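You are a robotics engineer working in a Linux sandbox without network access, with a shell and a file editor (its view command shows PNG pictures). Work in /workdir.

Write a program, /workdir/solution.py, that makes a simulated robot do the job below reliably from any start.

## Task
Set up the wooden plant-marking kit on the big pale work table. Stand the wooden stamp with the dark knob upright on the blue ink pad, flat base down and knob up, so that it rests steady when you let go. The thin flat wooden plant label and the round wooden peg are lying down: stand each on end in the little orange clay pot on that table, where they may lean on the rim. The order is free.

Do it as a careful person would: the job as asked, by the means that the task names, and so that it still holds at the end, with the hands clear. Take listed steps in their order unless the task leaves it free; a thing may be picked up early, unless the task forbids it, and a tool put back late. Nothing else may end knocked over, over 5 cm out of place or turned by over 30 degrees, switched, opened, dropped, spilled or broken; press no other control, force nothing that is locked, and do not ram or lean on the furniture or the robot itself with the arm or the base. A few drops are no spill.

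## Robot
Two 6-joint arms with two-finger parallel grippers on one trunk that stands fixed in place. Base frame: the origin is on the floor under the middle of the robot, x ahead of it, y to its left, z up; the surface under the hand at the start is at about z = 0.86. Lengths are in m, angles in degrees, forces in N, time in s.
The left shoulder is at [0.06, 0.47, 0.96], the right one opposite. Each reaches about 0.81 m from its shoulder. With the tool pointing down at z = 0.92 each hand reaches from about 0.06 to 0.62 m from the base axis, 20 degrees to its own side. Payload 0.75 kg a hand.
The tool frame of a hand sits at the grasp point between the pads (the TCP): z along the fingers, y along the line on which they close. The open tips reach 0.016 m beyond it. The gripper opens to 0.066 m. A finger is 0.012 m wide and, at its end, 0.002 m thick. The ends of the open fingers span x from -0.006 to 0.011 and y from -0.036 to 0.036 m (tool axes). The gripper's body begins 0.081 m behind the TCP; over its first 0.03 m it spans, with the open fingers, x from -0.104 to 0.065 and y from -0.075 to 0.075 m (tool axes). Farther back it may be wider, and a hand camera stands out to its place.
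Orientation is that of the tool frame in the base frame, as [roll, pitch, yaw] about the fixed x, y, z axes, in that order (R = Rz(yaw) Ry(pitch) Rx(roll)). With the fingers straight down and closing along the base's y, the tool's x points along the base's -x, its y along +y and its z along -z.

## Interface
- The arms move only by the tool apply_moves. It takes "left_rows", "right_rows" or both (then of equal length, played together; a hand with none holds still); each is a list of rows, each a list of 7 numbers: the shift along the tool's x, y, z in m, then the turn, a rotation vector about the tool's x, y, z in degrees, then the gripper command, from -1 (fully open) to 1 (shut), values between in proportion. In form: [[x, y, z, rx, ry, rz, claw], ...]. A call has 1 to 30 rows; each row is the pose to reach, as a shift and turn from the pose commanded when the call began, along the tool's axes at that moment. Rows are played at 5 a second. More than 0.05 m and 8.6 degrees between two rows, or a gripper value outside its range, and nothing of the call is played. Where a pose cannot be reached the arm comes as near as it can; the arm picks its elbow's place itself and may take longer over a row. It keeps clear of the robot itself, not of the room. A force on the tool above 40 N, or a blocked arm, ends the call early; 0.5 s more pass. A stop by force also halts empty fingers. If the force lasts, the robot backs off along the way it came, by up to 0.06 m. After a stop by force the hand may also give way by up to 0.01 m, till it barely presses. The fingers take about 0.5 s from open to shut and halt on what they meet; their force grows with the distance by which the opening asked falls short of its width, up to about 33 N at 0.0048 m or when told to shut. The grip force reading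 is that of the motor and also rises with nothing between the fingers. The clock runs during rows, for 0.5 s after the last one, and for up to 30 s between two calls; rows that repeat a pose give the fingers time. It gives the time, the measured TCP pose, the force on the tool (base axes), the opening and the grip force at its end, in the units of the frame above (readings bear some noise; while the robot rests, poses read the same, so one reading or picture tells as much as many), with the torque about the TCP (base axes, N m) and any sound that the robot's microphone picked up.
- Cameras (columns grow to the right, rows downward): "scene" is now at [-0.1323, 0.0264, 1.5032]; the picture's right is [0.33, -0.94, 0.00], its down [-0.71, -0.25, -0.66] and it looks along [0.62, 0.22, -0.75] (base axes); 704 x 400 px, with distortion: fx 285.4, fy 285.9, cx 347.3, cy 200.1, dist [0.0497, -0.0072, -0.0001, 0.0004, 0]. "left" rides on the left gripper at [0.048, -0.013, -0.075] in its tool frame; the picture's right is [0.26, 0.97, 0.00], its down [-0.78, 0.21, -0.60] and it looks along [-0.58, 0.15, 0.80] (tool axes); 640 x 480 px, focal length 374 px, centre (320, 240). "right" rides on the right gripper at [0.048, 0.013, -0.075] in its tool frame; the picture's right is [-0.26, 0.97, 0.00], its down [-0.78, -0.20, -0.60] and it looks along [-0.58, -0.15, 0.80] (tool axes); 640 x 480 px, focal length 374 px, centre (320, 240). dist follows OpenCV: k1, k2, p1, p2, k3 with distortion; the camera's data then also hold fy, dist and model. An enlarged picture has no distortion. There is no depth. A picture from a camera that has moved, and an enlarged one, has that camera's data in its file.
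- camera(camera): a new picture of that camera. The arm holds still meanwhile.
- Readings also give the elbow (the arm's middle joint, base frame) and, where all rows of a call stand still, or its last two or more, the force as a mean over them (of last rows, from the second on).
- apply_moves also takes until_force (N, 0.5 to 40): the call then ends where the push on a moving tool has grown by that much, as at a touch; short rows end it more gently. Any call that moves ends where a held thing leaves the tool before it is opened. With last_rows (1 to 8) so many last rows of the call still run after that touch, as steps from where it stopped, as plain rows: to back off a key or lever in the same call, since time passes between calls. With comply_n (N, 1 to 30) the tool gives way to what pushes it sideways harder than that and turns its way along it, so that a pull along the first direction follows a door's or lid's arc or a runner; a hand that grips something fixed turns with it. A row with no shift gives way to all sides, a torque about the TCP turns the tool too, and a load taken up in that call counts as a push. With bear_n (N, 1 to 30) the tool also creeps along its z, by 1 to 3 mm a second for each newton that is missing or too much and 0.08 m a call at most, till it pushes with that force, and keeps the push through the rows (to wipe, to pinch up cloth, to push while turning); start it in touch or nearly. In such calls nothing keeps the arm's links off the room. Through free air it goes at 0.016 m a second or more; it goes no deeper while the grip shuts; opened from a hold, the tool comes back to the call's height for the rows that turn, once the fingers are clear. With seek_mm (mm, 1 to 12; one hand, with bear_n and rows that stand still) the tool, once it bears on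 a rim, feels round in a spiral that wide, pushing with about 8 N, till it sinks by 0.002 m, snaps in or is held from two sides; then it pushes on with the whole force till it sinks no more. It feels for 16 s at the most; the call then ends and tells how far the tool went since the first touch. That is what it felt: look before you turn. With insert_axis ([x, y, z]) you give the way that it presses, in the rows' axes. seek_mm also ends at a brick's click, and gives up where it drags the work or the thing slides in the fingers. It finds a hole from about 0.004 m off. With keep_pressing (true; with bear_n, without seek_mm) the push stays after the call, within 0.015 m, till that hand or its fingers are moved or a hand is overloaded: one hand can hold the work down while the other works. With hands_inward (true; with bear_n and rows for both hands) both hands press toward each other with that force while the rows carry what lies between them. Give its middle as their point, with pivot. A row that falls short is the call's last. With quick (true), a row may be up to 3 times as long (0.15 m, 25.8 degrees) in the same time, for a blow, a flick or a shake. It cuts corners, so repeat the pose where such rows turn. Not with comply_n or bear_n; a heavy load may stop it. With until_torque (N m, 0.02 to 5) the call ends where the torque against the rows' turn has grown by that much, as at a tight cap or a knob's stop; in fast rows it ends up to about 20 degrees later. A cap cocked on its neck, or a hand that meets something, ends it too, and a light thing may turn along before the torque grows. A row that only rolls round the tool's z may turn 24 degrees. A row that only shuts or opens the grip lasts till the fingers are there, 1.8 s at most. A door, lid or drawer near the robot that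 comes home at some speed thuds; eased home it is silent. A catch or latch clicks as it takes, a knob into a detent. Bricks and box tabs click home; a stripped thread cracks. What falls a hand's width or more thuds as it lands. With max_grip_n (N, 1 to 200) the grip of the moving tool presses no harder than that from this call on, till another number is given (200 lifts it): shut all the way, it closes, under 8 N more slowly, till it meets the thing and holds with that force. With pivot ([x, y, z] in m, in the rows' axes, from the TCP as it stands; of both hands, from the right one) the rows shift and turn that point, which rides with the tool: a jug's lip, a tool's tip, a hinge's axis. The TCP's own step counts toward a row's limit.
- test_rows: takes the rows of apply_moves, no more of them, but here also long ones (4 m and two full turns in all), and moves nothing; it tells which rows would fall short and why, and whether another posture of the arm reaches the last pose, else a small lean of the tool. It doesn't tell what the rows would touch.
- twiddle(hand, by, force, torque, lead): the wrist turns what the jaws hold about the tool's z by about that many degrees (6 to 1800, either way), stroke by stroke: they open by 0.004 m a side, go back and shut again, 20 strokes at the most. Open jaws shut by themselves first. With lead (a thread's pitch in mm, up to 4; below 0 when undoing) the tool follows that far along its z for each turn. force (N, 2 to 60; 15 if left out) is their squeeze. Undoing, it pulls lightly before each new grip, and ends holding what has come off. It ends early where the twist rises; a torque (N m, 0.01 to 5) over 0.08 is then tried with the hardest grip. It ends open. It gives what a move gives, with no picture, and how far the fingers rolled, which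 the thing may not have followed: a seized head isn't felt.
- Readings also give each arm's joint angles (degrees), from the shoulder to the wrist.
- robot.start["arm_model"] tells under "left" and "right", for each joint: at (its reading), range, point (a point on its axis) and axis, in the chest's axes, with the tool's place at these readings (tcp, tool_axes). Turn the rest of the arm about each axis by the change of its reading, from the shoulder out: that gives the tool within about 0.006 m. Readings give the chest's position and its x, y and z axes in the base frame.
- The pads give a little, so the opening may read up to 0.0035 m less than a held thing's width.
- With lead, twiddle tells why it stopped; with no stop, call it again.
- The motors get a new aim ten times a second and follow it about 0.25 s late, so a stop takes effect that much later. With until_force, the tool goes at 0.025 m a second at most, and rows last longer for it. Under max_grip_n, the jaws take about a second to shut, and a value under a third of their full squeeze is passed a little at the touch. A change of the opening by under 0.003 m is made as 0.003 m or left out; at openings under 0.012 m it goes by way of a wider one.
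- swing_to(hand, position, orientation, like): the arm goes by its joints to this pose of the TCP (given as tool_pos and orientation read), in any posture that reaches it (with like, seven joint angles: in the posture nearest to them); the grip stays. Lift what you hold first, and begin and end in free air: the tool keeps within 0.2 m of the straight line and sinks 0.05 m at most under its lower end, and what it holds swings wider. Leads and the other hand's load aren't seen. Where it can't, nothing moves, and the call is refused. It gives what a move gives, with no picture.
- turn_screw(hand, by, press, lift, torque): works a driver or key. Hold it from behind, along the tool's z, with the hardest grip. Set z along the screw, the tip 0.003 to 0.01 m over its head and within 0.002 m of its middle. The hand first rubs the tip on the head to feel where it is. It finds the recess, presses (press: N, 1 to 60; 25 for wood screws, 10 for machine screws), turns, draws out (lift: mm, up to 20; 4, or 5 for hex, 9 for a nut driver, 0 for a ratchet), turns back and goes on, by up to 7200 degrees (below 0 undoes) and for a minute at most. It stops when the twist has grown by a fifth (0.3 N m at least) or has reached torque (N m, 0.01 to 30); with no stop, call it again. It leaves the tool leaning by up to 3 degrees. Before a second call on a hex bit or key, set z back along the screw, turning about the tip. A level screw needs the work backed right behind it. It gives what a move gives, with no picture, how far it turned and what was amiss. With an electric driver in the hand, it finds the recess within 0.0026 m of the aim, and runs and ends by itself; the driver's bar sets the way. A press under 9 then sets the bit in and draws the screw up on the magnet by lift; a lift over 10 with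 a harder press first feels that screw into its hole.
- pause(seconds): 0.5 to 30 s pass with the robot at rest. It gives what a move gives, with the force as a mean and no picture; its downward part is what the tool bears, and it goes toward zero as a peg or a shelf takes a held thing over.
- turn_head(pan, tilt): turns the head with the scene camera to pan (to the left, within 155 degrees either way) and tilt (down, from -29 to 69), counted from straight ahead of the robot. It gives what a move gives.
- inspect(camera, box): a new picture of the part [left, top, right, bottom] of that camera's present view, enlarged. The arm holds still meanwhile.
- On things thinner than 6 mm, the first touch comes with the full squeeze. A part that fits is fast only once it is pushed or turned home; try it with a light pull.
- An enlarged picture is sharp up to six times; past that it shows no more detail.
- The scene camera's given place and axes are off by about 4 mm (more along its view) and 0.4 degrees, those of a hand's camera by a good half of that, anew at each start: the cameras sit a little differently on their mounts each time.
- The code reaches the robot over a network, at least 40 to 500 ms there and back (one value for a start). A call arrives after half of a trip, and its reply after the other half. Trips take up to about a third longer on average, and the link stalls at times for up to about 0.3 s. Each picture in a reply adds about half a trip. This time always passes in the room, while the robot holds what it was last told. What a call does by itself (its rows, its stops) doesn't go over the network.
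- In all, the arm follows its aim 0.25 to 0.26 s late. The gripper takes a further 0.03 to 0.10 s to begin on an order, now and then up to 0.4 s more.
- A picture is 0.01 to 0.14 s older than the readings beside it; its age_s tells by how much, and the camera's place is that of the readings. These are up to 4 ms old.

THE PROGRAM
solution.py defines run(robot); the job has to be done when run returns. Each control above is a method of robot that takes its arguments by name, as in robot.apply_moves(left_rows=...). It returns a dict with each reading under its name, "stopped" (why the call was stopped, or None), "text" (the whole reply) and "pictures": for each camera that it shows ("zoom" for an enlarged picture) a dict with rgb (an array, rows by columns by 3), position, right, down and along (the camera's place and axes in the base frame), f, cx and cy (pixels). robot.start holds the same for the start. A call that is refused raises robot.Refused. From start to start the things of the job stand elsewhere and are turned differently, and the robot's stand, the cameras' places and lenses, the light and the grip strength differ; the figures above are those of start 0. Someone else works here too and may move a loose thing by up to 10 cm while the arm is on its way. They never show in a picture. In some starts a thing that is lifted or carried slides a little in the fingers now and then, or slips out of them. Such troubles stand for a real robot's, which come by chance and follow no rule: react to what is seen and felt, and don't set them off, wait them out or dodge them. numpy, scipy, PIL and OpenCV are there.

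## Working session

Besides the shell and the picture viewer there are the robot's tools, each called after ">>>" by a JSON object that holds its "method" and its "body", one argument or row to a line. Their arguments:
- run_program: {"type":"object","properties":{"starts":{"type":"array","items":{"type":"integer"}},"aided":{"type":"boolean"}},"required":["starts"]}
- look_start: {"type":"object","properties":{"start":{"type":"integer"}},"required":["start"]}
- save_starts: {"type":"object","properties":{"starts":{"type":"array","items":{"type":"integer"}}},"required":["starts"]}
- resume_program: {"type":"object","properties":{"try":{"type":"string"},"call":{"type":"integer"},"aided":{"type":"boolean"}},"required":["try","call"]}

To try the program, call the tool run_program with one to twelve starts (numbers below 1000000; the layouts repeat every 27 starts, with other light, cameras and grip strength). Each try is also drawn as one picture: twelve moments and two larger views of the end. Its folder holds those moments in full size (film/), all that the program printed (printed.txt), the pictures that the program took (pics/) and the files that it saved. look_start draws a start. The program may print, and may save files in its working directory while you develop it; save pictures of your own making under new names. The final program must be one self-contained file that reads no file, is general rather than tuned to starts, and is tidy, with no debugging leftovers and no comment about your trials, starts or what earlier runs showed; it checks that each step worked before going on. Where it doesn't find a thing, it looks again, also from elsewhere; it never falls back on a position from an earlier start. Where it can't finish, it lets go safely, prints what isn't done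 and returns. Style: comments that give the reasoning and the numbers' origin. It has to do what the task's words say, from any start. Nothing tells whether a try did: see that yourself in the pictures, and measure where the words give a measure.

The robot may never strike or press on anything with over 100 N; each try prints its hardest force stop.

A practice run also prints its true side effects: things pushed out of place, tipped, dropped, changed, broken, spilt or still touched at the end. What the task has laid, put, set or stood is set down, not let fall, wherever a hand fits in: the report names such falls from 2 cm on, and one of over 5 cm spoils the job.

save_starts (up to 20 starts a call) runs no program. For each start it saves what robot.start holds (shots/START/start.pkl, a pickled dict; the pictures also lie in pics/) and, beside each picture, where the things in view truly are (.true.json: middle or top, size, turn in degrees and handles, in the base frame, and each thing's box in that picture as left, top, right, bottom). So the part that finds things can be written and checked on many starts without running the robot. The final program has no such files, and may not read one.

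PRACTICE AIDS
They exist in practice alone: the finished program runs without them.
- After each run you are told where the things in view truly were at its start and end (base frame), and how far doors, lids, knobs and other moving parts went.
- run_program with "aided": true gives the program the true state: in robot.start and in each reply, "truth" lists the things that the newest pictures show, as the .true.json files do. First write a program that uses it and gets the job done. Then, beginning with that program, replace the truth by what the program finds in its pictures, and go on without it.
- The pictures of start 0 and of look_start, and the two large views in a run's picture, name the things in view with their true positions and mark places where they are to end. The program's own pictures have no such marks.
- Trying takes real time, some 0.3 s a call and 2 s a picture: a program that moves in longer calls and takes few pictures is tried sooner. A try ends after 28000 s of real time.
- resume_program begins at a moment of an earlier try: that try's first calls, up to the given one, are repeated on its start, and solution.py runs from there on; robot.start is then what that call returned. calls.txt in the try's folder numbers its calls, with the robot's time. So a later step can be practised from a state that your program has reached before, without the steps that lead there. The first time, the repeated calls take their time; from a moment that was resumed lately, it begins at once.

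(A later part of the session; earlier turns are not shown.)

```bash
cd /workdir && cat src/c_plan.py
```

```text
# -------------------------------------------------------------------------------- planning

BODY_COUNT = len(FOREARM_BALLS) + len(BODY_BALLS)
HOVER = 0.045  # over a grasp, and back from a thing that was let go
LAST = 0.01  # the last bit over a goal, which is gone straight down by feel
CARRY_IN = {"stamp": 0.03, "peg": 0.075, "label": 0.075}  # the way before it, for sticks from over the rim
APPROACH = {"stamp": OPEN, "peg": 0.04, "label": 0.044}  # leaves 13 mm or more on each side
RELEASE = {"stamp": 0.046, "peg": 0.03, "label": 0.034}
# The robot's own plate and the turrets that its arms stand on.
ROBOT_SOLIDS = [Solid(shift(), (-0.3, -0.65, 0.7), (0.17, 0.65, 0.84))] + [
    Solid(shift(0.06, y), (-0.075, -0.075, 0.8), (0.075, 0.075, 1.02), True) for y in (-0.47, 0.47)]

SIDES = np.arange(0, 360, 30)  # round the pot, where a stick may lean

# Where a thing is to go: its base, the solids round that, the head camera's place,
# and a cost for each of the SIDES.
Site = namedtuple("Site", "base solids eye side_costs")
Plan = namedtuple("Plan", "cost arm grasp goal_costs")


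def gaps(solids, centres, radii):
    """Each ball's distance from the nearest solid."""
    return np.min([solid.distance(centres) for solid in solids], 0) - radii


def clearance(arm, joints, solids, opening, held=None, at_work=False):
    """The arm's least distance from the solids and the table, which fingers at work may touch."""
    centres, radii = arm.balls(joints, opening, held)
    over_table = centres[..., Z] - radii - TABLE
    if at_work:
        over_table = over_table[..., :BODY_COUNT]
    return np.minimum(gaps(solids + ROBOT_SOLIDS, centres, radii).min(-1), over_table.min(-1))


def crowding(gap):
    """A cost that starts at a gap of 25 mm and is steep under the hand's 5 mm of doubt."""
    return 3 * ramp(gap, 0.025, 0) ** 2 + 400 * np.maximum(0.005 - gap, 0)


def strain(joints):
    """A cost for joints near the ends of their ranges, and infinite beyond."""
    room = np.minimum(joints - JOINT_LOW, JOINT_HIGH - joints)
    cost = (ramp(room, np.array([10, 10, 20, 40, 20, 25]), 0) ** 2).sum(-1)
    # With the wrist bent right back, the mount on a rolled hand would meet the forearm.
    folded = (joints[..., 4] > 100) & (np.abs(joints[..., 5]) > 120)
    return np.where((room.min(-1) < 0) | folded, np.inf, cost)


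def in_view(eye, points, centres, radii):
    """Which points can be seen from the eye past the balls, for each of many postures."""
    rays = points - eye[..., None, :]
    far = norm(rays)[..., None]
    balls = centres - eye[..., None, :]
    along = rays / far @ np.swapaxes(balls, -1, -2)
    beside = (balls ** 2).sum(-1)[..., None, :] - along ** 2
    return ~((beside < radii ** 2) & (along > 0) & (along < far)).any(-1)


def rate(arm, stations, solids, base_cost, watch=None):
    """Cost of passing straight through stations, each a pair of tool poses and an opening.
    watch is an eye and points that the arm should not hide from it at the first station."""
    joints = np.array([arm.joints_for(poses) for poses, _ in stations])
    cost = base_cost + strain(joints).max(0)
    cost[np.abs(np.diff(joints, axis=0)).max((0, -1), initial=0) > 45] = np.inf  # wrist flips
    # The room is tried only for the likeliest 6000, as it takes most of the time.
    worth = cost < min(np.sort(cost, None)[:6000].max() + 1e-9, 1e3)
    gap = np.min([clearance(arm, q[worth], solids, opening, at_work=True)
                  for q, (_, opening) in zip(joints, stations)], 0, initial=1)
    cost[worth] += crowding(gap)
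    if watch:
        cost[worth] += 3 * (~in_view(*watch, *arm.balls(joints[0][worth], stations[0][1]))).mean(-1) ** 2
    cost[~worth] = np.inf
    return cost


def grasps(thing):
    """Tool poses that take the thing, and what speaks against each."""
    if thing.kind == "stamp" and thing.standing:
        heading, tilt = grid(np.arange(0, 360, 7.5), np.arange(0, 71, 10))
        poses = shift(*thing.at(KNOB)) @ pointing(heading, tilt) @ shift(-TIP[X], 0, -0.003)
        return poses, 0.3 * (tilt / 70) ** 2
    # What lies is taken from above, with the fingertips on the table and slanted toward its
    # foot: the more they slant, the less the hand has to tilt to stand it up.
    # Where there is no other way, a stick is taken askew and the closing fingers swing it round.
    skews = [0, -20, 20, -40, 40] if thing.kind in STICKS else [0]
    slant, roll, skew = grid([-10, 0, 10, 20, 28, 35, 42], [0, 180], skews)
    poses, costs = [], []
    for way, doubt in ((thing, 0), (thing.reversed(), 1.2))[:1 if thing.kind == "stamp" else 2]:
        # Near the top end, yet behind the peg's ball, which would swivel between the fingers.
        height = {"stamp": KNOB - 0.003, "label": 0.105, "peg": 0.088 if doubt else 0.074}
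        x, y, z = way.at(height[thing.kind])
        floor = max(TABLE, z - {"stamp": 0.0138, "label": 0.002, "peg": 0.007}[thing.kind])
        lift = TIP_HALF_WIDTH * np.abs(np.sin(np.radians(slant)))
        # pointing() has the tool's x backward, so half a turn brings the camera to the foot.
        poses.append(shift(x, y, floor + lift) @ pointing(bearing(-way.pose[:3, Z]) + skew, slant)
                     @ turn(Z, 180 - roll) @ shift(*-TIP))
        costs.append(doubt + 0.6 * ramp(np.abs(slant), 15, 42) ** 2 + roll / 180 + np.abs(skew) / 8)
    return np.concatenate(poses), np.concatenate(costs)


def in_hand(thing, grasp):
    """The thing in the tool frame once the fingers have lined it up and centred it, held end up."""
    if thing.kind in STICKS:
        tips = place(grasp @ shift(*TIP))
        skew = (bearing(grasp[:3, Y]) - bearing(thing.pose[:3, Z])) % 180 - 90
        thing = thing.moved(shift(*tips) @ turn(Z, skew) @ shift(*-tips))
        if norm(thing.at(0) - tips) < norm(thing.at(HEIGHT[thing.kind]) - tips):
            thing = thing.reversed()
    held = thing.moved(np.linalg.inv(grasp))
    return held.moved(shift(y=-held.at(HEIGHT[thing.kind] * 0.8)[Y]))


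def lead_in(kind, tool, distance):
    """The tool that far back on its way to a goal: a stick comes straight down into the pot,
    the stamp along the fingers, which gets it under a crank handle."""
    return shift(z=LAST) @ (shift(z=distance) @ tool if kind in STICKS else tool @ shift(z=-distance))


def goals(kind, site):
    """Poses in which the thing may be let go on or in its base, and what speaks against each."""
    base = site.base
    if kind == "stamp":
        # The middle of the felt is best; off it only to keep clear of something overhead.
        spin, x, y = grid(np.arange(0, 360, 7.5), [-0.01, 0, 0.01], np.linspace(-0.012, 0.012, 5))
        poses = base.pose @ shift(x, y, HEIGHT["pad"]) @ turn(Z, spin)
        sole = carry(shift(x, y) @ turn(Z, spin), SHAPES["stamp"][0].points)
        spare = (SHAPES["pad"][1].points.max(0) - np.abs(sole))[..., :2].min((1, 2))
        cost = 60 * np.hypot(x, y) + 1.5 * ramp(spare, 0.008, 0) + 800 * np.maximum(-spare, 0)
        heights = [0, LAST]
    else:
        # A lean sends the stick to a chosen side of the rim and leaves the other free. The peg
        # rights itself from up to 7 degrees, so it leans further. At the rim both are 21 mm out.
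        side, lean, spin = grid(SIDES, [13, 17, 21] if kind == "peg" else [8, 14, 20], np.arange(0, 360, 15))
        foot = 0.021 - (HEIGHT["pot"] - POT_FLOOR) * np.tan(np.radians(lean))
        poses = (base.pose @ turn(Z, side) @ shift(foot, 0, POT_FLOOR + 0.002) @ turn(Y, lean)
                 @ turn(Z, spin))
        cost = 0.8 * ramp(lean, lean.min(), lean.max()) ** 2 + np.interp(side, SIDES, site.side_costs)
        if kind == "label":  # it topples over its flat side, whichever way it leans
            cost += 3 * ramp(np.abs(np.cos(np.radians(spin))), 0.85, 0.3)
        heights = np.linspace(0, LAST + CARRY_IN[kind], 5)
    balls = cover(Thing(kind, np.eye(4)))
    gap = np.min([gaps(site.solids, carry(shift(z=up) @ poses, balls[:, :3]), balls[:, 3]).min(-1)
                  for up in heights], 0)
    return poses, cost + crowding(gap)


def rate_goals(arm, kind, tools, site, base_cost):
    """Cost of bringing the tool to these poses, letting go and drawing back. Just before,
    the head camera should see the base, and over the pot the stick as well."""
    marks = SHAPES[site.base.kind][1].points
    if kind in STICKS:
        marks = np.r_[marks[20::4], [(0, 0, z) for z in (0.02, 0.1, 0.13, 0.16)]]
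    stations = [(lead_in(kind, tools, CARRY_IN[kind]), WIDTH[kind]),
                (lead_in(kind, tools, CARRY_IN[kind] / 3), WIDTH[kind]),
                (tools, RELEASE[kind]), (tools @ shift(z=-HOVER), RELEASE[kind])]
    return rate(arm, stations, site.solids + site.base.solids(), base_cost,
                (site.eye, carry(site.base.pose, marks)))


def plan_transfer(arm, thing, site, tries=0):
    """The best grasp for this arm, given that it must also set the thing on or in its base."""
    kind = thing.kind
    poses, cost = grasps(thing)
    # After a try that failed, chance has a say, so that the same mistake is not made again.
    cost = cost + min(tries, 3) * np.random.default_rng(tries).random(len(cost))
    cost = rate(arm, [(shift(z=HOVER) @ poses, APPROACH[kind]), (poses, APPROACH[kind])],
                site.solids + site.base.solids(), cost)
    likely = np.argsort(cost)[:max(np.isfinite(cost).sum(), 1)]
    poses, cost = poses[likely], cost[likely]
    holds = [in_hand(thing, pose) for pose in poses]
    for k, (pose, held) in enumerate(zip(poses, holds)):  # swung round, it must not hit anything
        balls = cover(held.moved(pose))
        cost[k] -= 200 * min(gaps(site.solids + site.base.solids(), balls[:, :3], balls[:, 3]).min(), 0)
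    ends, end_cost = goals(kind, site)
    tools = ends @ np.linalg.inv([held.pose for held in holds])[:, None]
    swing = np.abs(arm.joints_for(tools) - arm.joints_for(poses)[:, None]).max(-1)
    cost = rate_goals(arm, kind, tools, site, cost[:, None] + end_cost + swing / 200)
    return Plan(cost.min(), arm, poses[cost.min(1).argmin()], cost.min(0))


def sides_taken(plans):
    """What it costs the label, by these plans for it, if the peg leans to each of the SIDES."""
    own = np.min([plan.goal_costs.reshape(len(SIDES), -1).min(1) for plan in plans], 0)
    apart = np.abs((SIDES[:, None] - SIDES + 180) % 360 - 180)
    cost = (np.minimum(own, 50) + 6 * ramp(apart, 170, 0) ** 2).min(1)
    return cost - cost.min()


def plan_goal(arm, site):
    """The best tool pose for letting go of the held thing, as it now sits in the fingers."""
    ends, cost = goals(arm.held.kind, site)
    tools = ends @ np.linalg.inv(arm.held.pose)
    swing = np.abs(arm.joints_for(tools) - arm.joints).max(-1)
    cost = rate_goals(arm, arm.held.kind, tools, site, cost + swing / 100)
    return cost.min(), tools[cost.argmin()]


def joint_line(arm, a, b):
    """Joints from a to b in steps of one row: 3 cm or 5 degrees of the tool at most."""
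    poses = arm.pose_at(np.linspace(a, b, 9))
    turns = Rotation.from_matrix(np.swapaxes(poses[:-1, :3, :3], 1, 2) @ poses[1:, :3, :3])
    rows = 8 * max(norm(np.diff(place(poses), axis=0)).max() / 0.03,
                   np.degrees(turns.magnitude()).max() / 5, np.abs(b - a).max() / 80)
    return np.linspace(a, b, int(rows) + 2)[1:]


def plan_route(arm, goal, solids):
    """A joint path to the goal that keeps clear of everything: the shortest chain through
    random postures, whose links are tested only as they come up."""
    start, rng = arm.joints, np.random.default_rng(0)

    def gap(joints):
        return clearance(arm, joints, solids, max(arm.opening, 0.02), arm.held)

    # Postures between the two ends, some scattered and some just raised or drawn back.
    between = start + (goal - start) * np.clip(rng.uniform(-0.2, 1.2, (500, 1)), 0, 1)
    between += rng.normal(size=(500, 6)) * [6, 6, 6, 20, 15, 20] * (rng.random((500, 1)) > 0.5)
    nodes = arm.joints_for(shift(*rng.uniform([-0.1, -0.04, 0], [0.02, 0.04, 0.14], (500, 3)).T)
                           @ arm.pose_at(between))
    nodes = nodes[np.isfinite(strain(nodes))]
    start_gap, goal_gap = gap(np.array([start, goal]))
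    for margin in (0.025, 0.012, 0.004):
        stops = np.vstack([start, goal, nodes[gap(nodes) > margin][:100]])
        length = norm((stops[:, None] - stops) * [1, 1, 1, 0.4, 0.5, 0.3]) + 3
        for _ in range(250):
            total, before = dijkstra(length, indices=0, return_predecessors=True)
            if np.isinf(total[1]):
                break
            path, b = [], 1
            while b:
                a = before[b]
                fine = np.linspace(stops[a], stops[b], 30)
                tips = place(arm.pose_at(fine))
                # An end may itself be tight; the margin then grows with the distance from it.
                need = np.min([np.full(30, margin),
                               start_gap - 0.002 + norm(tips - place(arm.pose_at(start))) / 5,
                               goal_gap - 0.002 + norm(tips - place(arm.pose_at(goal))) / 5], 0)
                if (gap(fine) < need).any():
                    length[a, b] = length[b, a] = np.inf
                    break
                path, b = [joint_line(arm, stops[a], stops[b])] + path, a
            else:
                return np.vstack(path)
    raise Setback(f"the {arm.side} arm finds no clear way")
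```

```bash
cd /workdir && cat src/d_see.py
```

```text
# ---------------------------------------------------------------------------------- seeing

# The stretch of table that the arms can reach, as (x, y) corners, and a map's cell on it.
AREA_LOW, AREA_HIGH, CELL = np.array([0.17, -0.62]), np.array([0.80, 0.68]), 0.002
AREA_X, AREA_Y = np.meshgrid(*(np.arange(a, b, CELL) for a, b in zip(AREA_LOW, AREA_HIGH)),
                             indexing="ij")
FOUND = 0.45  # least contrast of a thing against its surroundings; a clear view gives 0.7 to 1

Match = namedtuple("Match", "contrast seen offset")


def area_points(height):
    return np.stack([AREA_X, AREA_Y, np.full_like(AREA_X, TABLE + height)], -1)


def disc(radius):
    return cv2.getStructuringElement(cv2.MORPH_ELLIPSE, (2 * int(radius) + 1,) * 2)


def fill_hull(mask, pixels, value=1):
    hull = cv2.convexHull(np.clip(pixels, -3000, 3000).astype(np.float32))
    cv2.fillConvexPoly(mask, np.round(hull * 8).astype(np.int32), value, shift=3)


def is_in(stick, pot):
    """Whether the stick's lower end is inside the pot."""
    low = min(stick.at(0), stick.at(HEIGHT[stick.kind]), key=lambda end: end[Z])
    return norm((low - pot.at(0))[:2]) < POT_MOUTH_RADIUS and low[Z] < TABLE + HEIGHT["pot"]


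def lying(kind, point, heading):
    """A stick flat on the table with its middle over the point."""
    half_thickness = {"peg": 0.007, "label": 0.002}[kind]
    return Thing(kind, shift(*point[:2], TABLE + half_thickness) @ turn(Z, heading) @ turn(Y, 90)
                 @ shift(z=-HEIGHT[kind] / 2))


def merit(find):
    """Ranks pairs of a thing and its match: clear and wholly in view is best."""
    thing, match = find
    fallen = thing.kind == "stamp" and not thing.standing  # unlikely, and it fits many outlines
    return match.contrast * np.sqrt(match.seen) - 0.08 * fallen


class Picture:
    """A picture with its camera, sorted into the colours of the kit."""

    def __init__(self, shot, correction=np.eye(4)):
        self.camera = correction @ camera_pose(shot)
        self.focal = np.array([shot["f"], shot.get("fy", shot["f"])])
        self.centre = np.array([shot["cx"], shot["cy"]]) - 0.5
        self.bend = (0, 0) if shot.get("dist") is None else shot["dist"][:2]
        self.size = np.array(shot["rgb"].shape[1::-1])
        self.sort_colours(shot["rgb"])

    def sort_colours(self, rgb):
        """Colours are log ratios to green, less those of the table top: that takes out the
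        light, the camera's cast and the shadows. Each ramp runs from about the table's value
        to the thing's own, so that its outline lies near one half."""
        red, light, blue = np.moveaxis(np.log(cv2.GaussianBlur(np.float32(rgb), (0, 0), 1) + 4), -1, 0)
        red, blue = red - light, blue - light
        pixels = self.project(area_points(0)[:-50:2, ::2])
        u, v = np.int32(pixels[self.shows(pixels)]).T
        if len(u) < 100:
            u, v = grid(np.arange(0, self.size[0], 8), np.arange(0, self.size[1], 8))
        table = np.abs(light[v, u] - np.percentile(light[v, u], 80)) < 0.3
        unclipped = table & (rgb[v, u, 0] <= max(248, np.percentile(rgb[v, u, 0][table], 5)))
        red = red - np.median(red[v, u][unclipped])
        blue = blue - np.median(blue[v, u][table])
        self.light = light = light - np.median(light[v, u][table])
        self.colours = {
            "blue": ramp(blue, 0.05, 0.55),
            "clay": ramp(red, 0.1, 0.42) * ramp(blue, 0.12, 0.02),
            "wood": ramp(red - blue, 0.06, 0.28) * ramp(red, 0.42, 0.28) * ramp(light, -1.3, -0.9),
            "varnish": ramp(red - blue, 0.06, 0.18) * ramp(red, 0.42, 0.28) * ramp(light, -1.3, -0.9),
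            "pale": ramp(blue, -0.02, -0.09) * ramp(red, 0.32, 0.18),
            "knob": (ramp(light, -0.35, -0.75) * ramp(red, 0.0, 0.1) * ramp(red, 0.55, 0.4)
                     * ramp(blue, -0.22, -0.12) * ramp(blue, 0.35, 0.2)),
            "green": ramp(red, -0.15, -0.33) * ramp(blue, 0.4, 0.25) * ramp(light, -0.3, -0.6),
            "red": ramp(red, 0.2, 0.45) * ramp(blue, -0.05, 0.08),
            "table": ramp(np.abs(light), 0.5, 0.3),
        }
        # The arms are dark grey and reach in from the picture's edge; what they hide is unknown.
        grey = (np.abs(red + 0.08) < 0.15) & (blue < 0.4) & ((light < -1) | (blue > 0.12) & (light < -0.3))
        blobs = number_blobs(cv2.dilate(cv2.morphologyEx(np.uint8(grey), cv2.MORPH_OPEN, disc(3)), disc(4)))[0]
        at_edge = np.r_[blobs[0], blobs[-1], blobs[:, 0], blobs[:, -1]]
        self.free = np.uint8(~np.isin(blobs, at_edge[at_edge > 0]))
        self.free[[0, -1]] = self.free[:, [0, -1]] = 0

    def project(self, points):
        local = (points - place(self.camera)) @ self.camera[:3, :3]
        flat = local[..., :2] / np.maximum(local[..., 2:], 0.01)
        square = np.minimum((flat ** 2).sum(-1, keepdims=True), 3)
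        bent = flat * (1 + self.bend[0] * square + self.bend[1] * square ** 2)
        return np.where(local[..., 2:] > 0.01, bent * self.focal + self.centre, -1e4)

    def shows(self, pixels):
        return ((pixels > 0) & (pixels < self.size - 1)).all(-1)

    def depth(self, point):
        return (point - place(self.camera)) @ self.camera[:3, Z]

    def scale(self, point):
        """Pixels to a metre at that point."""
        return self.focal[0] / max(self.depth(point), 0.03)

    def along_ray(self, point, height):
        """The point at that height over the table which is seen at the same pixel."""
        eye = place(self.camera)
        return eye + (point - eye) * (TABLE + height - eye[Z]) / (point[Z] - eye[Z])

    def rates(self, points, pivot):
        """How the pixels of points move with each part of a twist about the pivot."""
        small = 1e-5
        moved = carry(np.array([twisted(small * unit, pivot) for unit in np.eye(6)]), points)
        return np.moveaxis(self.project(moved) - self.project(points), 0, -1) / small

    def visible(self, thing, others):
        """The pixels in which this thing would not be hidden by an arm or by the others."""
        hidden = np.zeros_like(self.free)
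        for other in others:
            holds_it = other.kind == "pot" and thing.kind in GOAL and is_in(thing, other)
            nearer = norm(other.middle - place(self.camera)) < norm(thing.middle - place(self.camera))
            nearer |= other.kind in STICKS and other.standing  # too close to the other to tell
            if other.kind == thing.kind or not (holds_it or nearer) or self.depth(other.middle) < 0.05:
                continue
            if other.kind == "pad" and thing.kind != "pot":
                continue  # too flat to hide anything, and the stamp may stand on it
            mask = np.zeros_like(hidden)
            for part in other.parts():
                fill_hull(mask, self.project(part.points))
            if holds_it:
                mouth = lathed("", (POT_MOUTH_RADIUS, HEIGHT["pot"])).points
                fill_hull(mask, self.project(carry(other.pose, mouth)), 0)
            hidden |= mask
        return np.float32(self.free & ~cv2.dilate(hidden, disc(2)))

    def match(self, thing, visible, reach=0):
        """How much more the thing's outline holds of its colours than a ring round it does,
        at the best offset within so many pixels, and what share of it is in view there."""
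        parts = sorted(thing.parts(), key=lambda part: norm(part.points.mean(0) - place(self.camera)))[::-1]
        outlines = [self.project(part.points) for part in parts]
        ring = int(np.clip(0.005 * self.scale(thing.middle), 3, 12))
        corners = np.clip(np.vstack(outlines), -200, self.size + 200)
        low = np.floor(corners.min(0)) - ring - 1
        size = np.int32(np.ceil(corners.max(0)) + ring + 2 - low)
        if (low + size < 0).any() or (low > self.size).any():
            return Match(0, 0, np.zeros(2))
        colours = sorted({part.colour for part in parts} - {None})
        stencil = np.zeros(size[::-1], np.uint8)
        for part, outline in zip(parts, outlines):
            fill_hull(stencil, outline - low, 1 + (colours + [None]).index(part.colour))

        def window(image):
            return cv2.getRectSubPix(image, tuple(size + 2 * reach), tuple(low + (size - 1) / 2))

        def total(image, mask):
            if reach:
                return cv2.matchTemplate(image, np.float32(mask), cv2.TM_CCORR)
            return image[mask].sum().reshape(1, 1)

        def mean(image, mask):  # the 8 pixels keep a mere sliver from counting
            return total(image * free, mask) / (total(free, mask) + 8)

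        free, maps = window(visible), [window(self.colours[colour]) for colour in colours]
        body = stencil > 0
        # A colour counts as far as its part is in view; the stamp's knob double, because its
        # varnished base may gleam like the table.
        patches = [stencil == k + 1 for k in range(len(colours))]
        weights = [(1 + (colour == "knob")) * ramp(total(free, patch) / (patch.sum() + 1), 0, 0.3) + 1e-3
                   for colour, patch in zip(colours, patches)]
        inside = np.average(list(map(mean, maps, patches)), 0, weights)
        around = mean(np.max(maps, 0), (cv2.dilate(np.uint8(body), disc(ring)) > 0) & ~body)
        seen = np.maximum(total(free, body), 0) / max(body.sum(), 1)
        contrast = (inside - around) * ramp(seen, 0.05, 0.3)
        v, u = np.unravel_index(contrast.argmax(), contrast.shape)
        return Match(contrast[v, u], seen[reach, reach], np.array([u, v]) - reach)

    def edges(self, thing, visible, reach):
        """Points on the thing's outline, their outward normals in the picture, and how far
        along those the outline is really found."""
        # The sticker matters only where it faces the camera, and has no outline of its own.
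        facing = (place(self.camera) - thing.middle) @ thing.pose[:3, Y] < -0.02
        parts = [part for part in thing.parts() if part.colour or facing]
        pixels = [self.project(part.points) for part in parts]
        hulls = [cv2.convexHull(np.float32(p), returnPoints=False)[:, 0] for p in pixels]
        sides = [np.roll(p[hull], -1, 0) - p[hull] for p, hull in zip(pixels, hulls)]
        outward = [side[:, ::-1] * [1, -1] / (norm(side)[:, None] + 1e-9) for side in sides]
        points, normals = [], []
        for k, part in enumerate(parts):
            run = np.r_[0, np.cumsum(norm(sides[k]))]
            stops = np.arange(2, min(run[-1], 3000), 4)
            corners = part.points[np.r_[hulls[k], hulls[k][0]]]
            found = np.column_stack([np.interp(stops, run, c) for c in corners.T])
            keep = self.shows(self.project(found)) & bool(part.colour)
            for j in set(range(len(parts))) - {k}:  # where parts overlap there is no outline
                beyond = ((self.project(found)[:, None] - pixels[j][hulls[j]]) * outward[j]).sum(-1)
                keep &= beyond.max(1, initial=-1) > 1
            points.append(found[keep])
            normals.append(outward[k][np.searchsorted(run, stops) - 1][keep])
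        points, normals = np.vstack(points), np.vstack(normals)
        steps = np.arange(-reach, reach + 0.1, 0.5)
        probes = (self.project(points)[:, None] + steps[:, None] * normals[:, None]).T[::-1]
        colour = np.max([map_coordinates(self.colours[c], probes, order=1)
                         for c in {part.colour for part in parts} - {None}], 0)
        # The outline is where the best unbroken stretch of the thing's colour ends.
        sums = np.cumsum(colour - 0.5, 0)
        end = (sums - np.minimum.accumulate(sums)).argmax(0)
        good = (end > 0) & (end < len(steps) - 1) & map_coordinates(visible, probes, order=0).all(0)
        return points[good], normals[good], steps[end[good]] + 0.25

    def align(self, things, plays, others, pivot, doubt, twist, reach):
        """The twist of the things about the pivot that lays their outlines on the picture.

        doubt is its covariance beforehand; plays tell how far each thing may be off by itself.
        Returns the twist, and the information and the pull that the picture gives for it.
        """
        masks = [self.visible(thing, others) for thing in things]
        for reach in np.geomspace(max(reach, 4), 4, 6):
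            information, pull = np.zeros((6, 6)), np.zeros(6)
            for thing, play, mask in zip(things, plays, masks):
                thing = thing.moved(twisted(twist, pivot))
                points, normals, miss = self.edges(thing, mask, round(reach))
                rows = np.einsum("ni,nij->nj", normals, self.rates(points, pivot))
                # Neighbouring points err together, so each counts as good to 2.5 pixels only.
                weight = 1 / (1 + (3 * miss / reach) ** 2) / 2.5 ** 2
                # Blur makes an outline grow or shrink; that and the play are solved out.
                slack = np.c_[np.ones(len(miss)), normals * play * self.scale(thing.middle)]
                both = np.c_[slack, rows, miss + rows @ twist]
                sums = both.T @ (both * weight[:, None])
                sums = sums[3:, 3:] - sums[3:, :3] @ np.linalg.solve(sums[:3, :3] + np.eye(3), sums[:3, 3:])
                information, pull = information + sums[:6, :6], pull + sums[:6, 6]
            twist = doubt @ np.linalg.solve(np.eye(6) + information @ doubt, pull)
        return twist, information, pull

    def slide(self, stick, visible):
        """How far a lying stick has to be moved along itself to end where its colour ends.
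        Its outline tells that badly when one end is hidden."""
        length = HEIGHT[stick.kind]
        across, along = np.meshgrid(np.linspace(-0.008, 0.008, 7), np.arange(-0.1, length + 0.1, 0.001))
        probes = self.project(carry(stick.pose, np.stack([0 * along, across, along], -1))).T[::-1]
        in_view = map_coordinates(visible, probes, order=0).all(0)
        # In a hand's shadow the peg's ball turns as red as the clay.
        names = ("wood", "clay") if stick.kind == "peg" else ("pale",)
        colour = sum(map_coordinates(self.colours[name], probes, order=1) for name in names).clip(0, 1)
        along, colour = along[:, 0], np.sort(colour, 0)[-2]
        inside = in_view & (along > 0) & (along < length)
        if inside.sum() < 20:
            return 0.0
        # A hand's shadow has up to half of the stick's colour; the peg's neck leaves a gap.
        strong = colour > max(0.7 * np.percentile(colour[inside], 75), 0.35)
        runs = number_blobs(binary_closing(in_view & strong, np.ones(12)))[0]
        if np.count_nonzero(runs[inside]) < 20:
            return 0.0
        longest = 1 + np.bincount(runs[inside])[1:].argmax()
        first, last = np.flatnonzero(runs == longest)[[0, -1]]
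        most, least = along[first], along[last] - length
        ends = [most] * bool(in_view[first - 3]) + [least] * bool(in_view[last + 3])
        if least - most > 0.012 or (len(ends) == 2 and most - least > 0.012):
            return 0.0  # that stretch is not the stick's length, so it tells nothing
        slide = np.mean(ends) if ends else np.clip(0, least, most)
        here, there = (self.match(stick.moved(shift(*stick.pose[:3, Z] * by)), visible).contrast
                       for by in (0, slide))
        return slide if there > here - 0.01 else 0.0

    def refine(self, thing, others, reach, doubt=None, pivot=None):
        """The thing where this picture shows it within reach, and how well it matches there.
        Unless a covariance tells otherwise, it may only have slid and turned on the table."""
        on_table = doubt is None
        if on_table:
            doubt, pivot = np.diag([0, 0, 0.15, 0.02, 0.02, 0]) ** 2, thing.middle
        visible, scale = self.visible(thing, others), self.scale(thing.middle)
        match = self.match(thing, visible, int(min(reach * scale, 100)))
        if match.contrast < FOUND / 2:
            return thing, match
        rows = self.rates(thing.middle[None], pivot)[0]
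        twist = doubt @ rows.T @ np.linalg.solve(rows @ doubt @ rows.T + np.eye(2), match.offset)
        if on_table and thing.kind in STICKS:
            twist[3:] += thing.pose[:3, Z] * self.slide(thing.moved(twisted(twist, pivot)), visible)
        twist = self.align([thing], [0], others, pivot, doubt, twist, 0.007 * scale)[0]
        thing = thing.moved(twisted(twist, pivot))
        return thing, self.match(thing, visible)

    def best(self, guesses, others):
        """The guess that matches best, and its match."""
        visible = self.visible(guesses[0], others)
        return max(((guess, self.match(guess, visible)) for guess in guesses),
                   key=lambda pair: pair[1].contrast)

    def from_above(self, colour, height):
        """A colour as a map of the table, true to scale for what is at that height."""
        pixels = np.float32(self.project(area_points(height)))
        return cv2.remap(self.colours[colour] * self.free, pixels, None, cv2.INTER_LINEAR)

    def spots(self, colour, height, length, width, limits):
        """Up to three places with x within the limits, as point and heading, where a patch of
        this colour and size stands out. With no width the patch is a disc."""
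        view = self.from_above(colour, height)
        # The floor is as yellow as the wood; whatever is much wider than the patch is dropped.
        view = cv2.morphologyEx(view, cv2.MORPH_TOPHAT, disc((width or length) / CELL + 4))
        x, y = np.meshgrid(*[np.arange(-36, 37) * CELL] * 2, indexing="ij")
        headings = np.arange(0, 180, 7.5) if width else [0]
        answers = []
        for heading in headings:
            c, s = np.cos(np.radians(heading)), np.sin(np.radians(heading))
            out = np.maximum(np.abs(c * x + s * y) - length / 2, np.abs(c * y - s * x) - width / 2)
            out = out if width else np.hypot(x, y) - length / 2
            body, ring = out < 0, (out > 0.002) & (out < 0.009)
            answers.append(cv2.filter2D(view, -1, body / body.sum() - ring / ring.sum()))
        answer = np.max(answers, 0) * (AREA_X > limits[0]) * (AREA_X < limits[1])
        for _ in range(3):
            i, j = np.unravel_index(answer.argmax(), answer.shape)
            if answer[i, j] < 0.15:
                return
            yield area_points(height)[i, j], headings[np.argmax([a[i, j] for a in answers])]
            answer[np.hypot(AREA_X - AREA_X[i, j], AREA_Y - AREA_Y[i, j]) < length / 2] = 0

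    def search(self, kind, others, limits):
        """The places on the table where this kind of thing shows, each with its match."""
        colour, height, length, width = {
            "pad": ("blue", 0.013, 0.085, 0.056), "pot": ("clay", 0.068, 0.074, 0),
            "stamp": ("knob", 0.062, 0.028, 0), "peg": ("wood", 0.007, 0.1, 0.014),
            "label": ("pale", 0.003, 0.12, 0.018)}[kind]
        for point, heading in self.spots(colour, height, length, width, limits):
            if kind == "stamp":
                guesses = [self.best(way, others)[0] for way in self.stamp_guesses(point)]
            elif kind in STICKS:  # they are alike in colour, so both are tried on each spot
                guesses = [lying(stick, point, heading) for stick in STICKS]
            else:
                guesses = [Thing(kind, shift(*point[:2], TABLE) @ turn(Z, heading))]
            thing, match = max((self.refine(guess, others, 0.008) for guess in guesses), key=merit)
            # Any wooden edge looks somewhat like a stick, so a stick has to be clearer.
            least = 0.6 if kind in STICKS else FOUND
            if thing.kind == kind and match.contrast > least and thing.middle[X] > limits[0]:
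                yield self.onto_pad(thing, others), match

    def search_pot(self, kind, pot, others):
        """The best match for a stick that stands in the pot, upright or against the rim."""
        out, where, side = grid([0.004, 0.013], np.arange(0, 360, 60), np.arange(0, 360, 12))
        foot = out * np.exp(1j * np.radians(where))
        to_rim = 0.025 * np.exp(1j * np.radians(side)) - foot
        lean = np.degrees(np.arctan2(np.abs(to_rim), HEIGHT["pot"] - POT_FLOOR))
        feet = pot.pose @ shift(foot.real, foot.imag, POT_FLOOR)
        poses = np.concatenate([feet @ turn(Z, np.angle(to_rim, deg=True)) @ turn(Y, lean), feet[::30]])
        thing, _ = self.best([Thing(kind, pose) for pose in poses], others)
        rough = self.best([Thing(kind, thing.pose @ turn(Z, spin)) for spin in range(0, 180, 20)]
                          + [thing.reversed()], others)
        doubt = np.diag([0.05, 0.05, 0.05, 0.003, 0.003, 0.001]) ** 2
        return max(rough, self.refine(rough[0], others, 0.002, doubt, thing.at(0)), key=merit)

    def right_way_round(self, stick, others):
        """The stick with its top end, the peg's ball or the label's writing, told from its foot."""
        ways = [stick, stick.reversed()]
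        if stick.kind == "peg":
            # The neck behind the ball leaves a notch in each side of the outline.
            image = self.colours["wood"]
            y, z = grid([-0.0062, -0.0055, 0.0055, 0.0062], np.linspace(0.0838, 0.0868, 5))
        else:
            image = np.minimum(self.light - np.median(self.light), -0.25)  # dark ink
            y, z = grid(np.linspace(-0.005, 0.005, 8), np.linspace(0.065, 0.105, 40))
        marks = [self.project(carry(way.pose, np.c_[0 * y, y, z])) for way in ways]
        return ways[np.argmin([map_coordinates(image, m.T[::-1], order=1).mean() for m in marks])]

    def stamp_guesses(self, knob):
        """For each way that the stamp may stand or lie, its poses with the knob seen there."""
        spins = turn(Z, np.arange(0, 360, 15))
        # Fallen, it rests on the knob and on a long or a short side of its base.
        for height, way in ((0.06, np.eye(4)), (0.0138, turn(Y, 86) @ turn(Z, 90)),
                            (0.0138, turn(Y, 86) @ turn(Z, -90)), (0.0138, turn(Y, 106))):
            poses = shift(*self.along_ray(knob, height)) @ spins @ way @ shift(z=-0.06)
            yield [Thing("stamp", pose) for pose in poses]

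    def onto_pad(self, thing, others):
        """One view gives no height; but what would be inside the pad must be on top of it."""
        for pad in (other for other in others if other.kind == "pad" and thing.kind in GOAL):
            spots = cover(thing)[:, :3] * [1, 1, 0] + [0, 0, TABLE + 0.005]
            if (pad.solids()[0].distance(spots) < 0).mean() > 0.3:
                raised = self.along_ray(thing.middle, thing.middle[Z] - TABLE + HEIGHT["pad"])
                return self.refine(thing.moved(shift(*raised - thing.middle)), others, 0.002)[0]
        return thing
```

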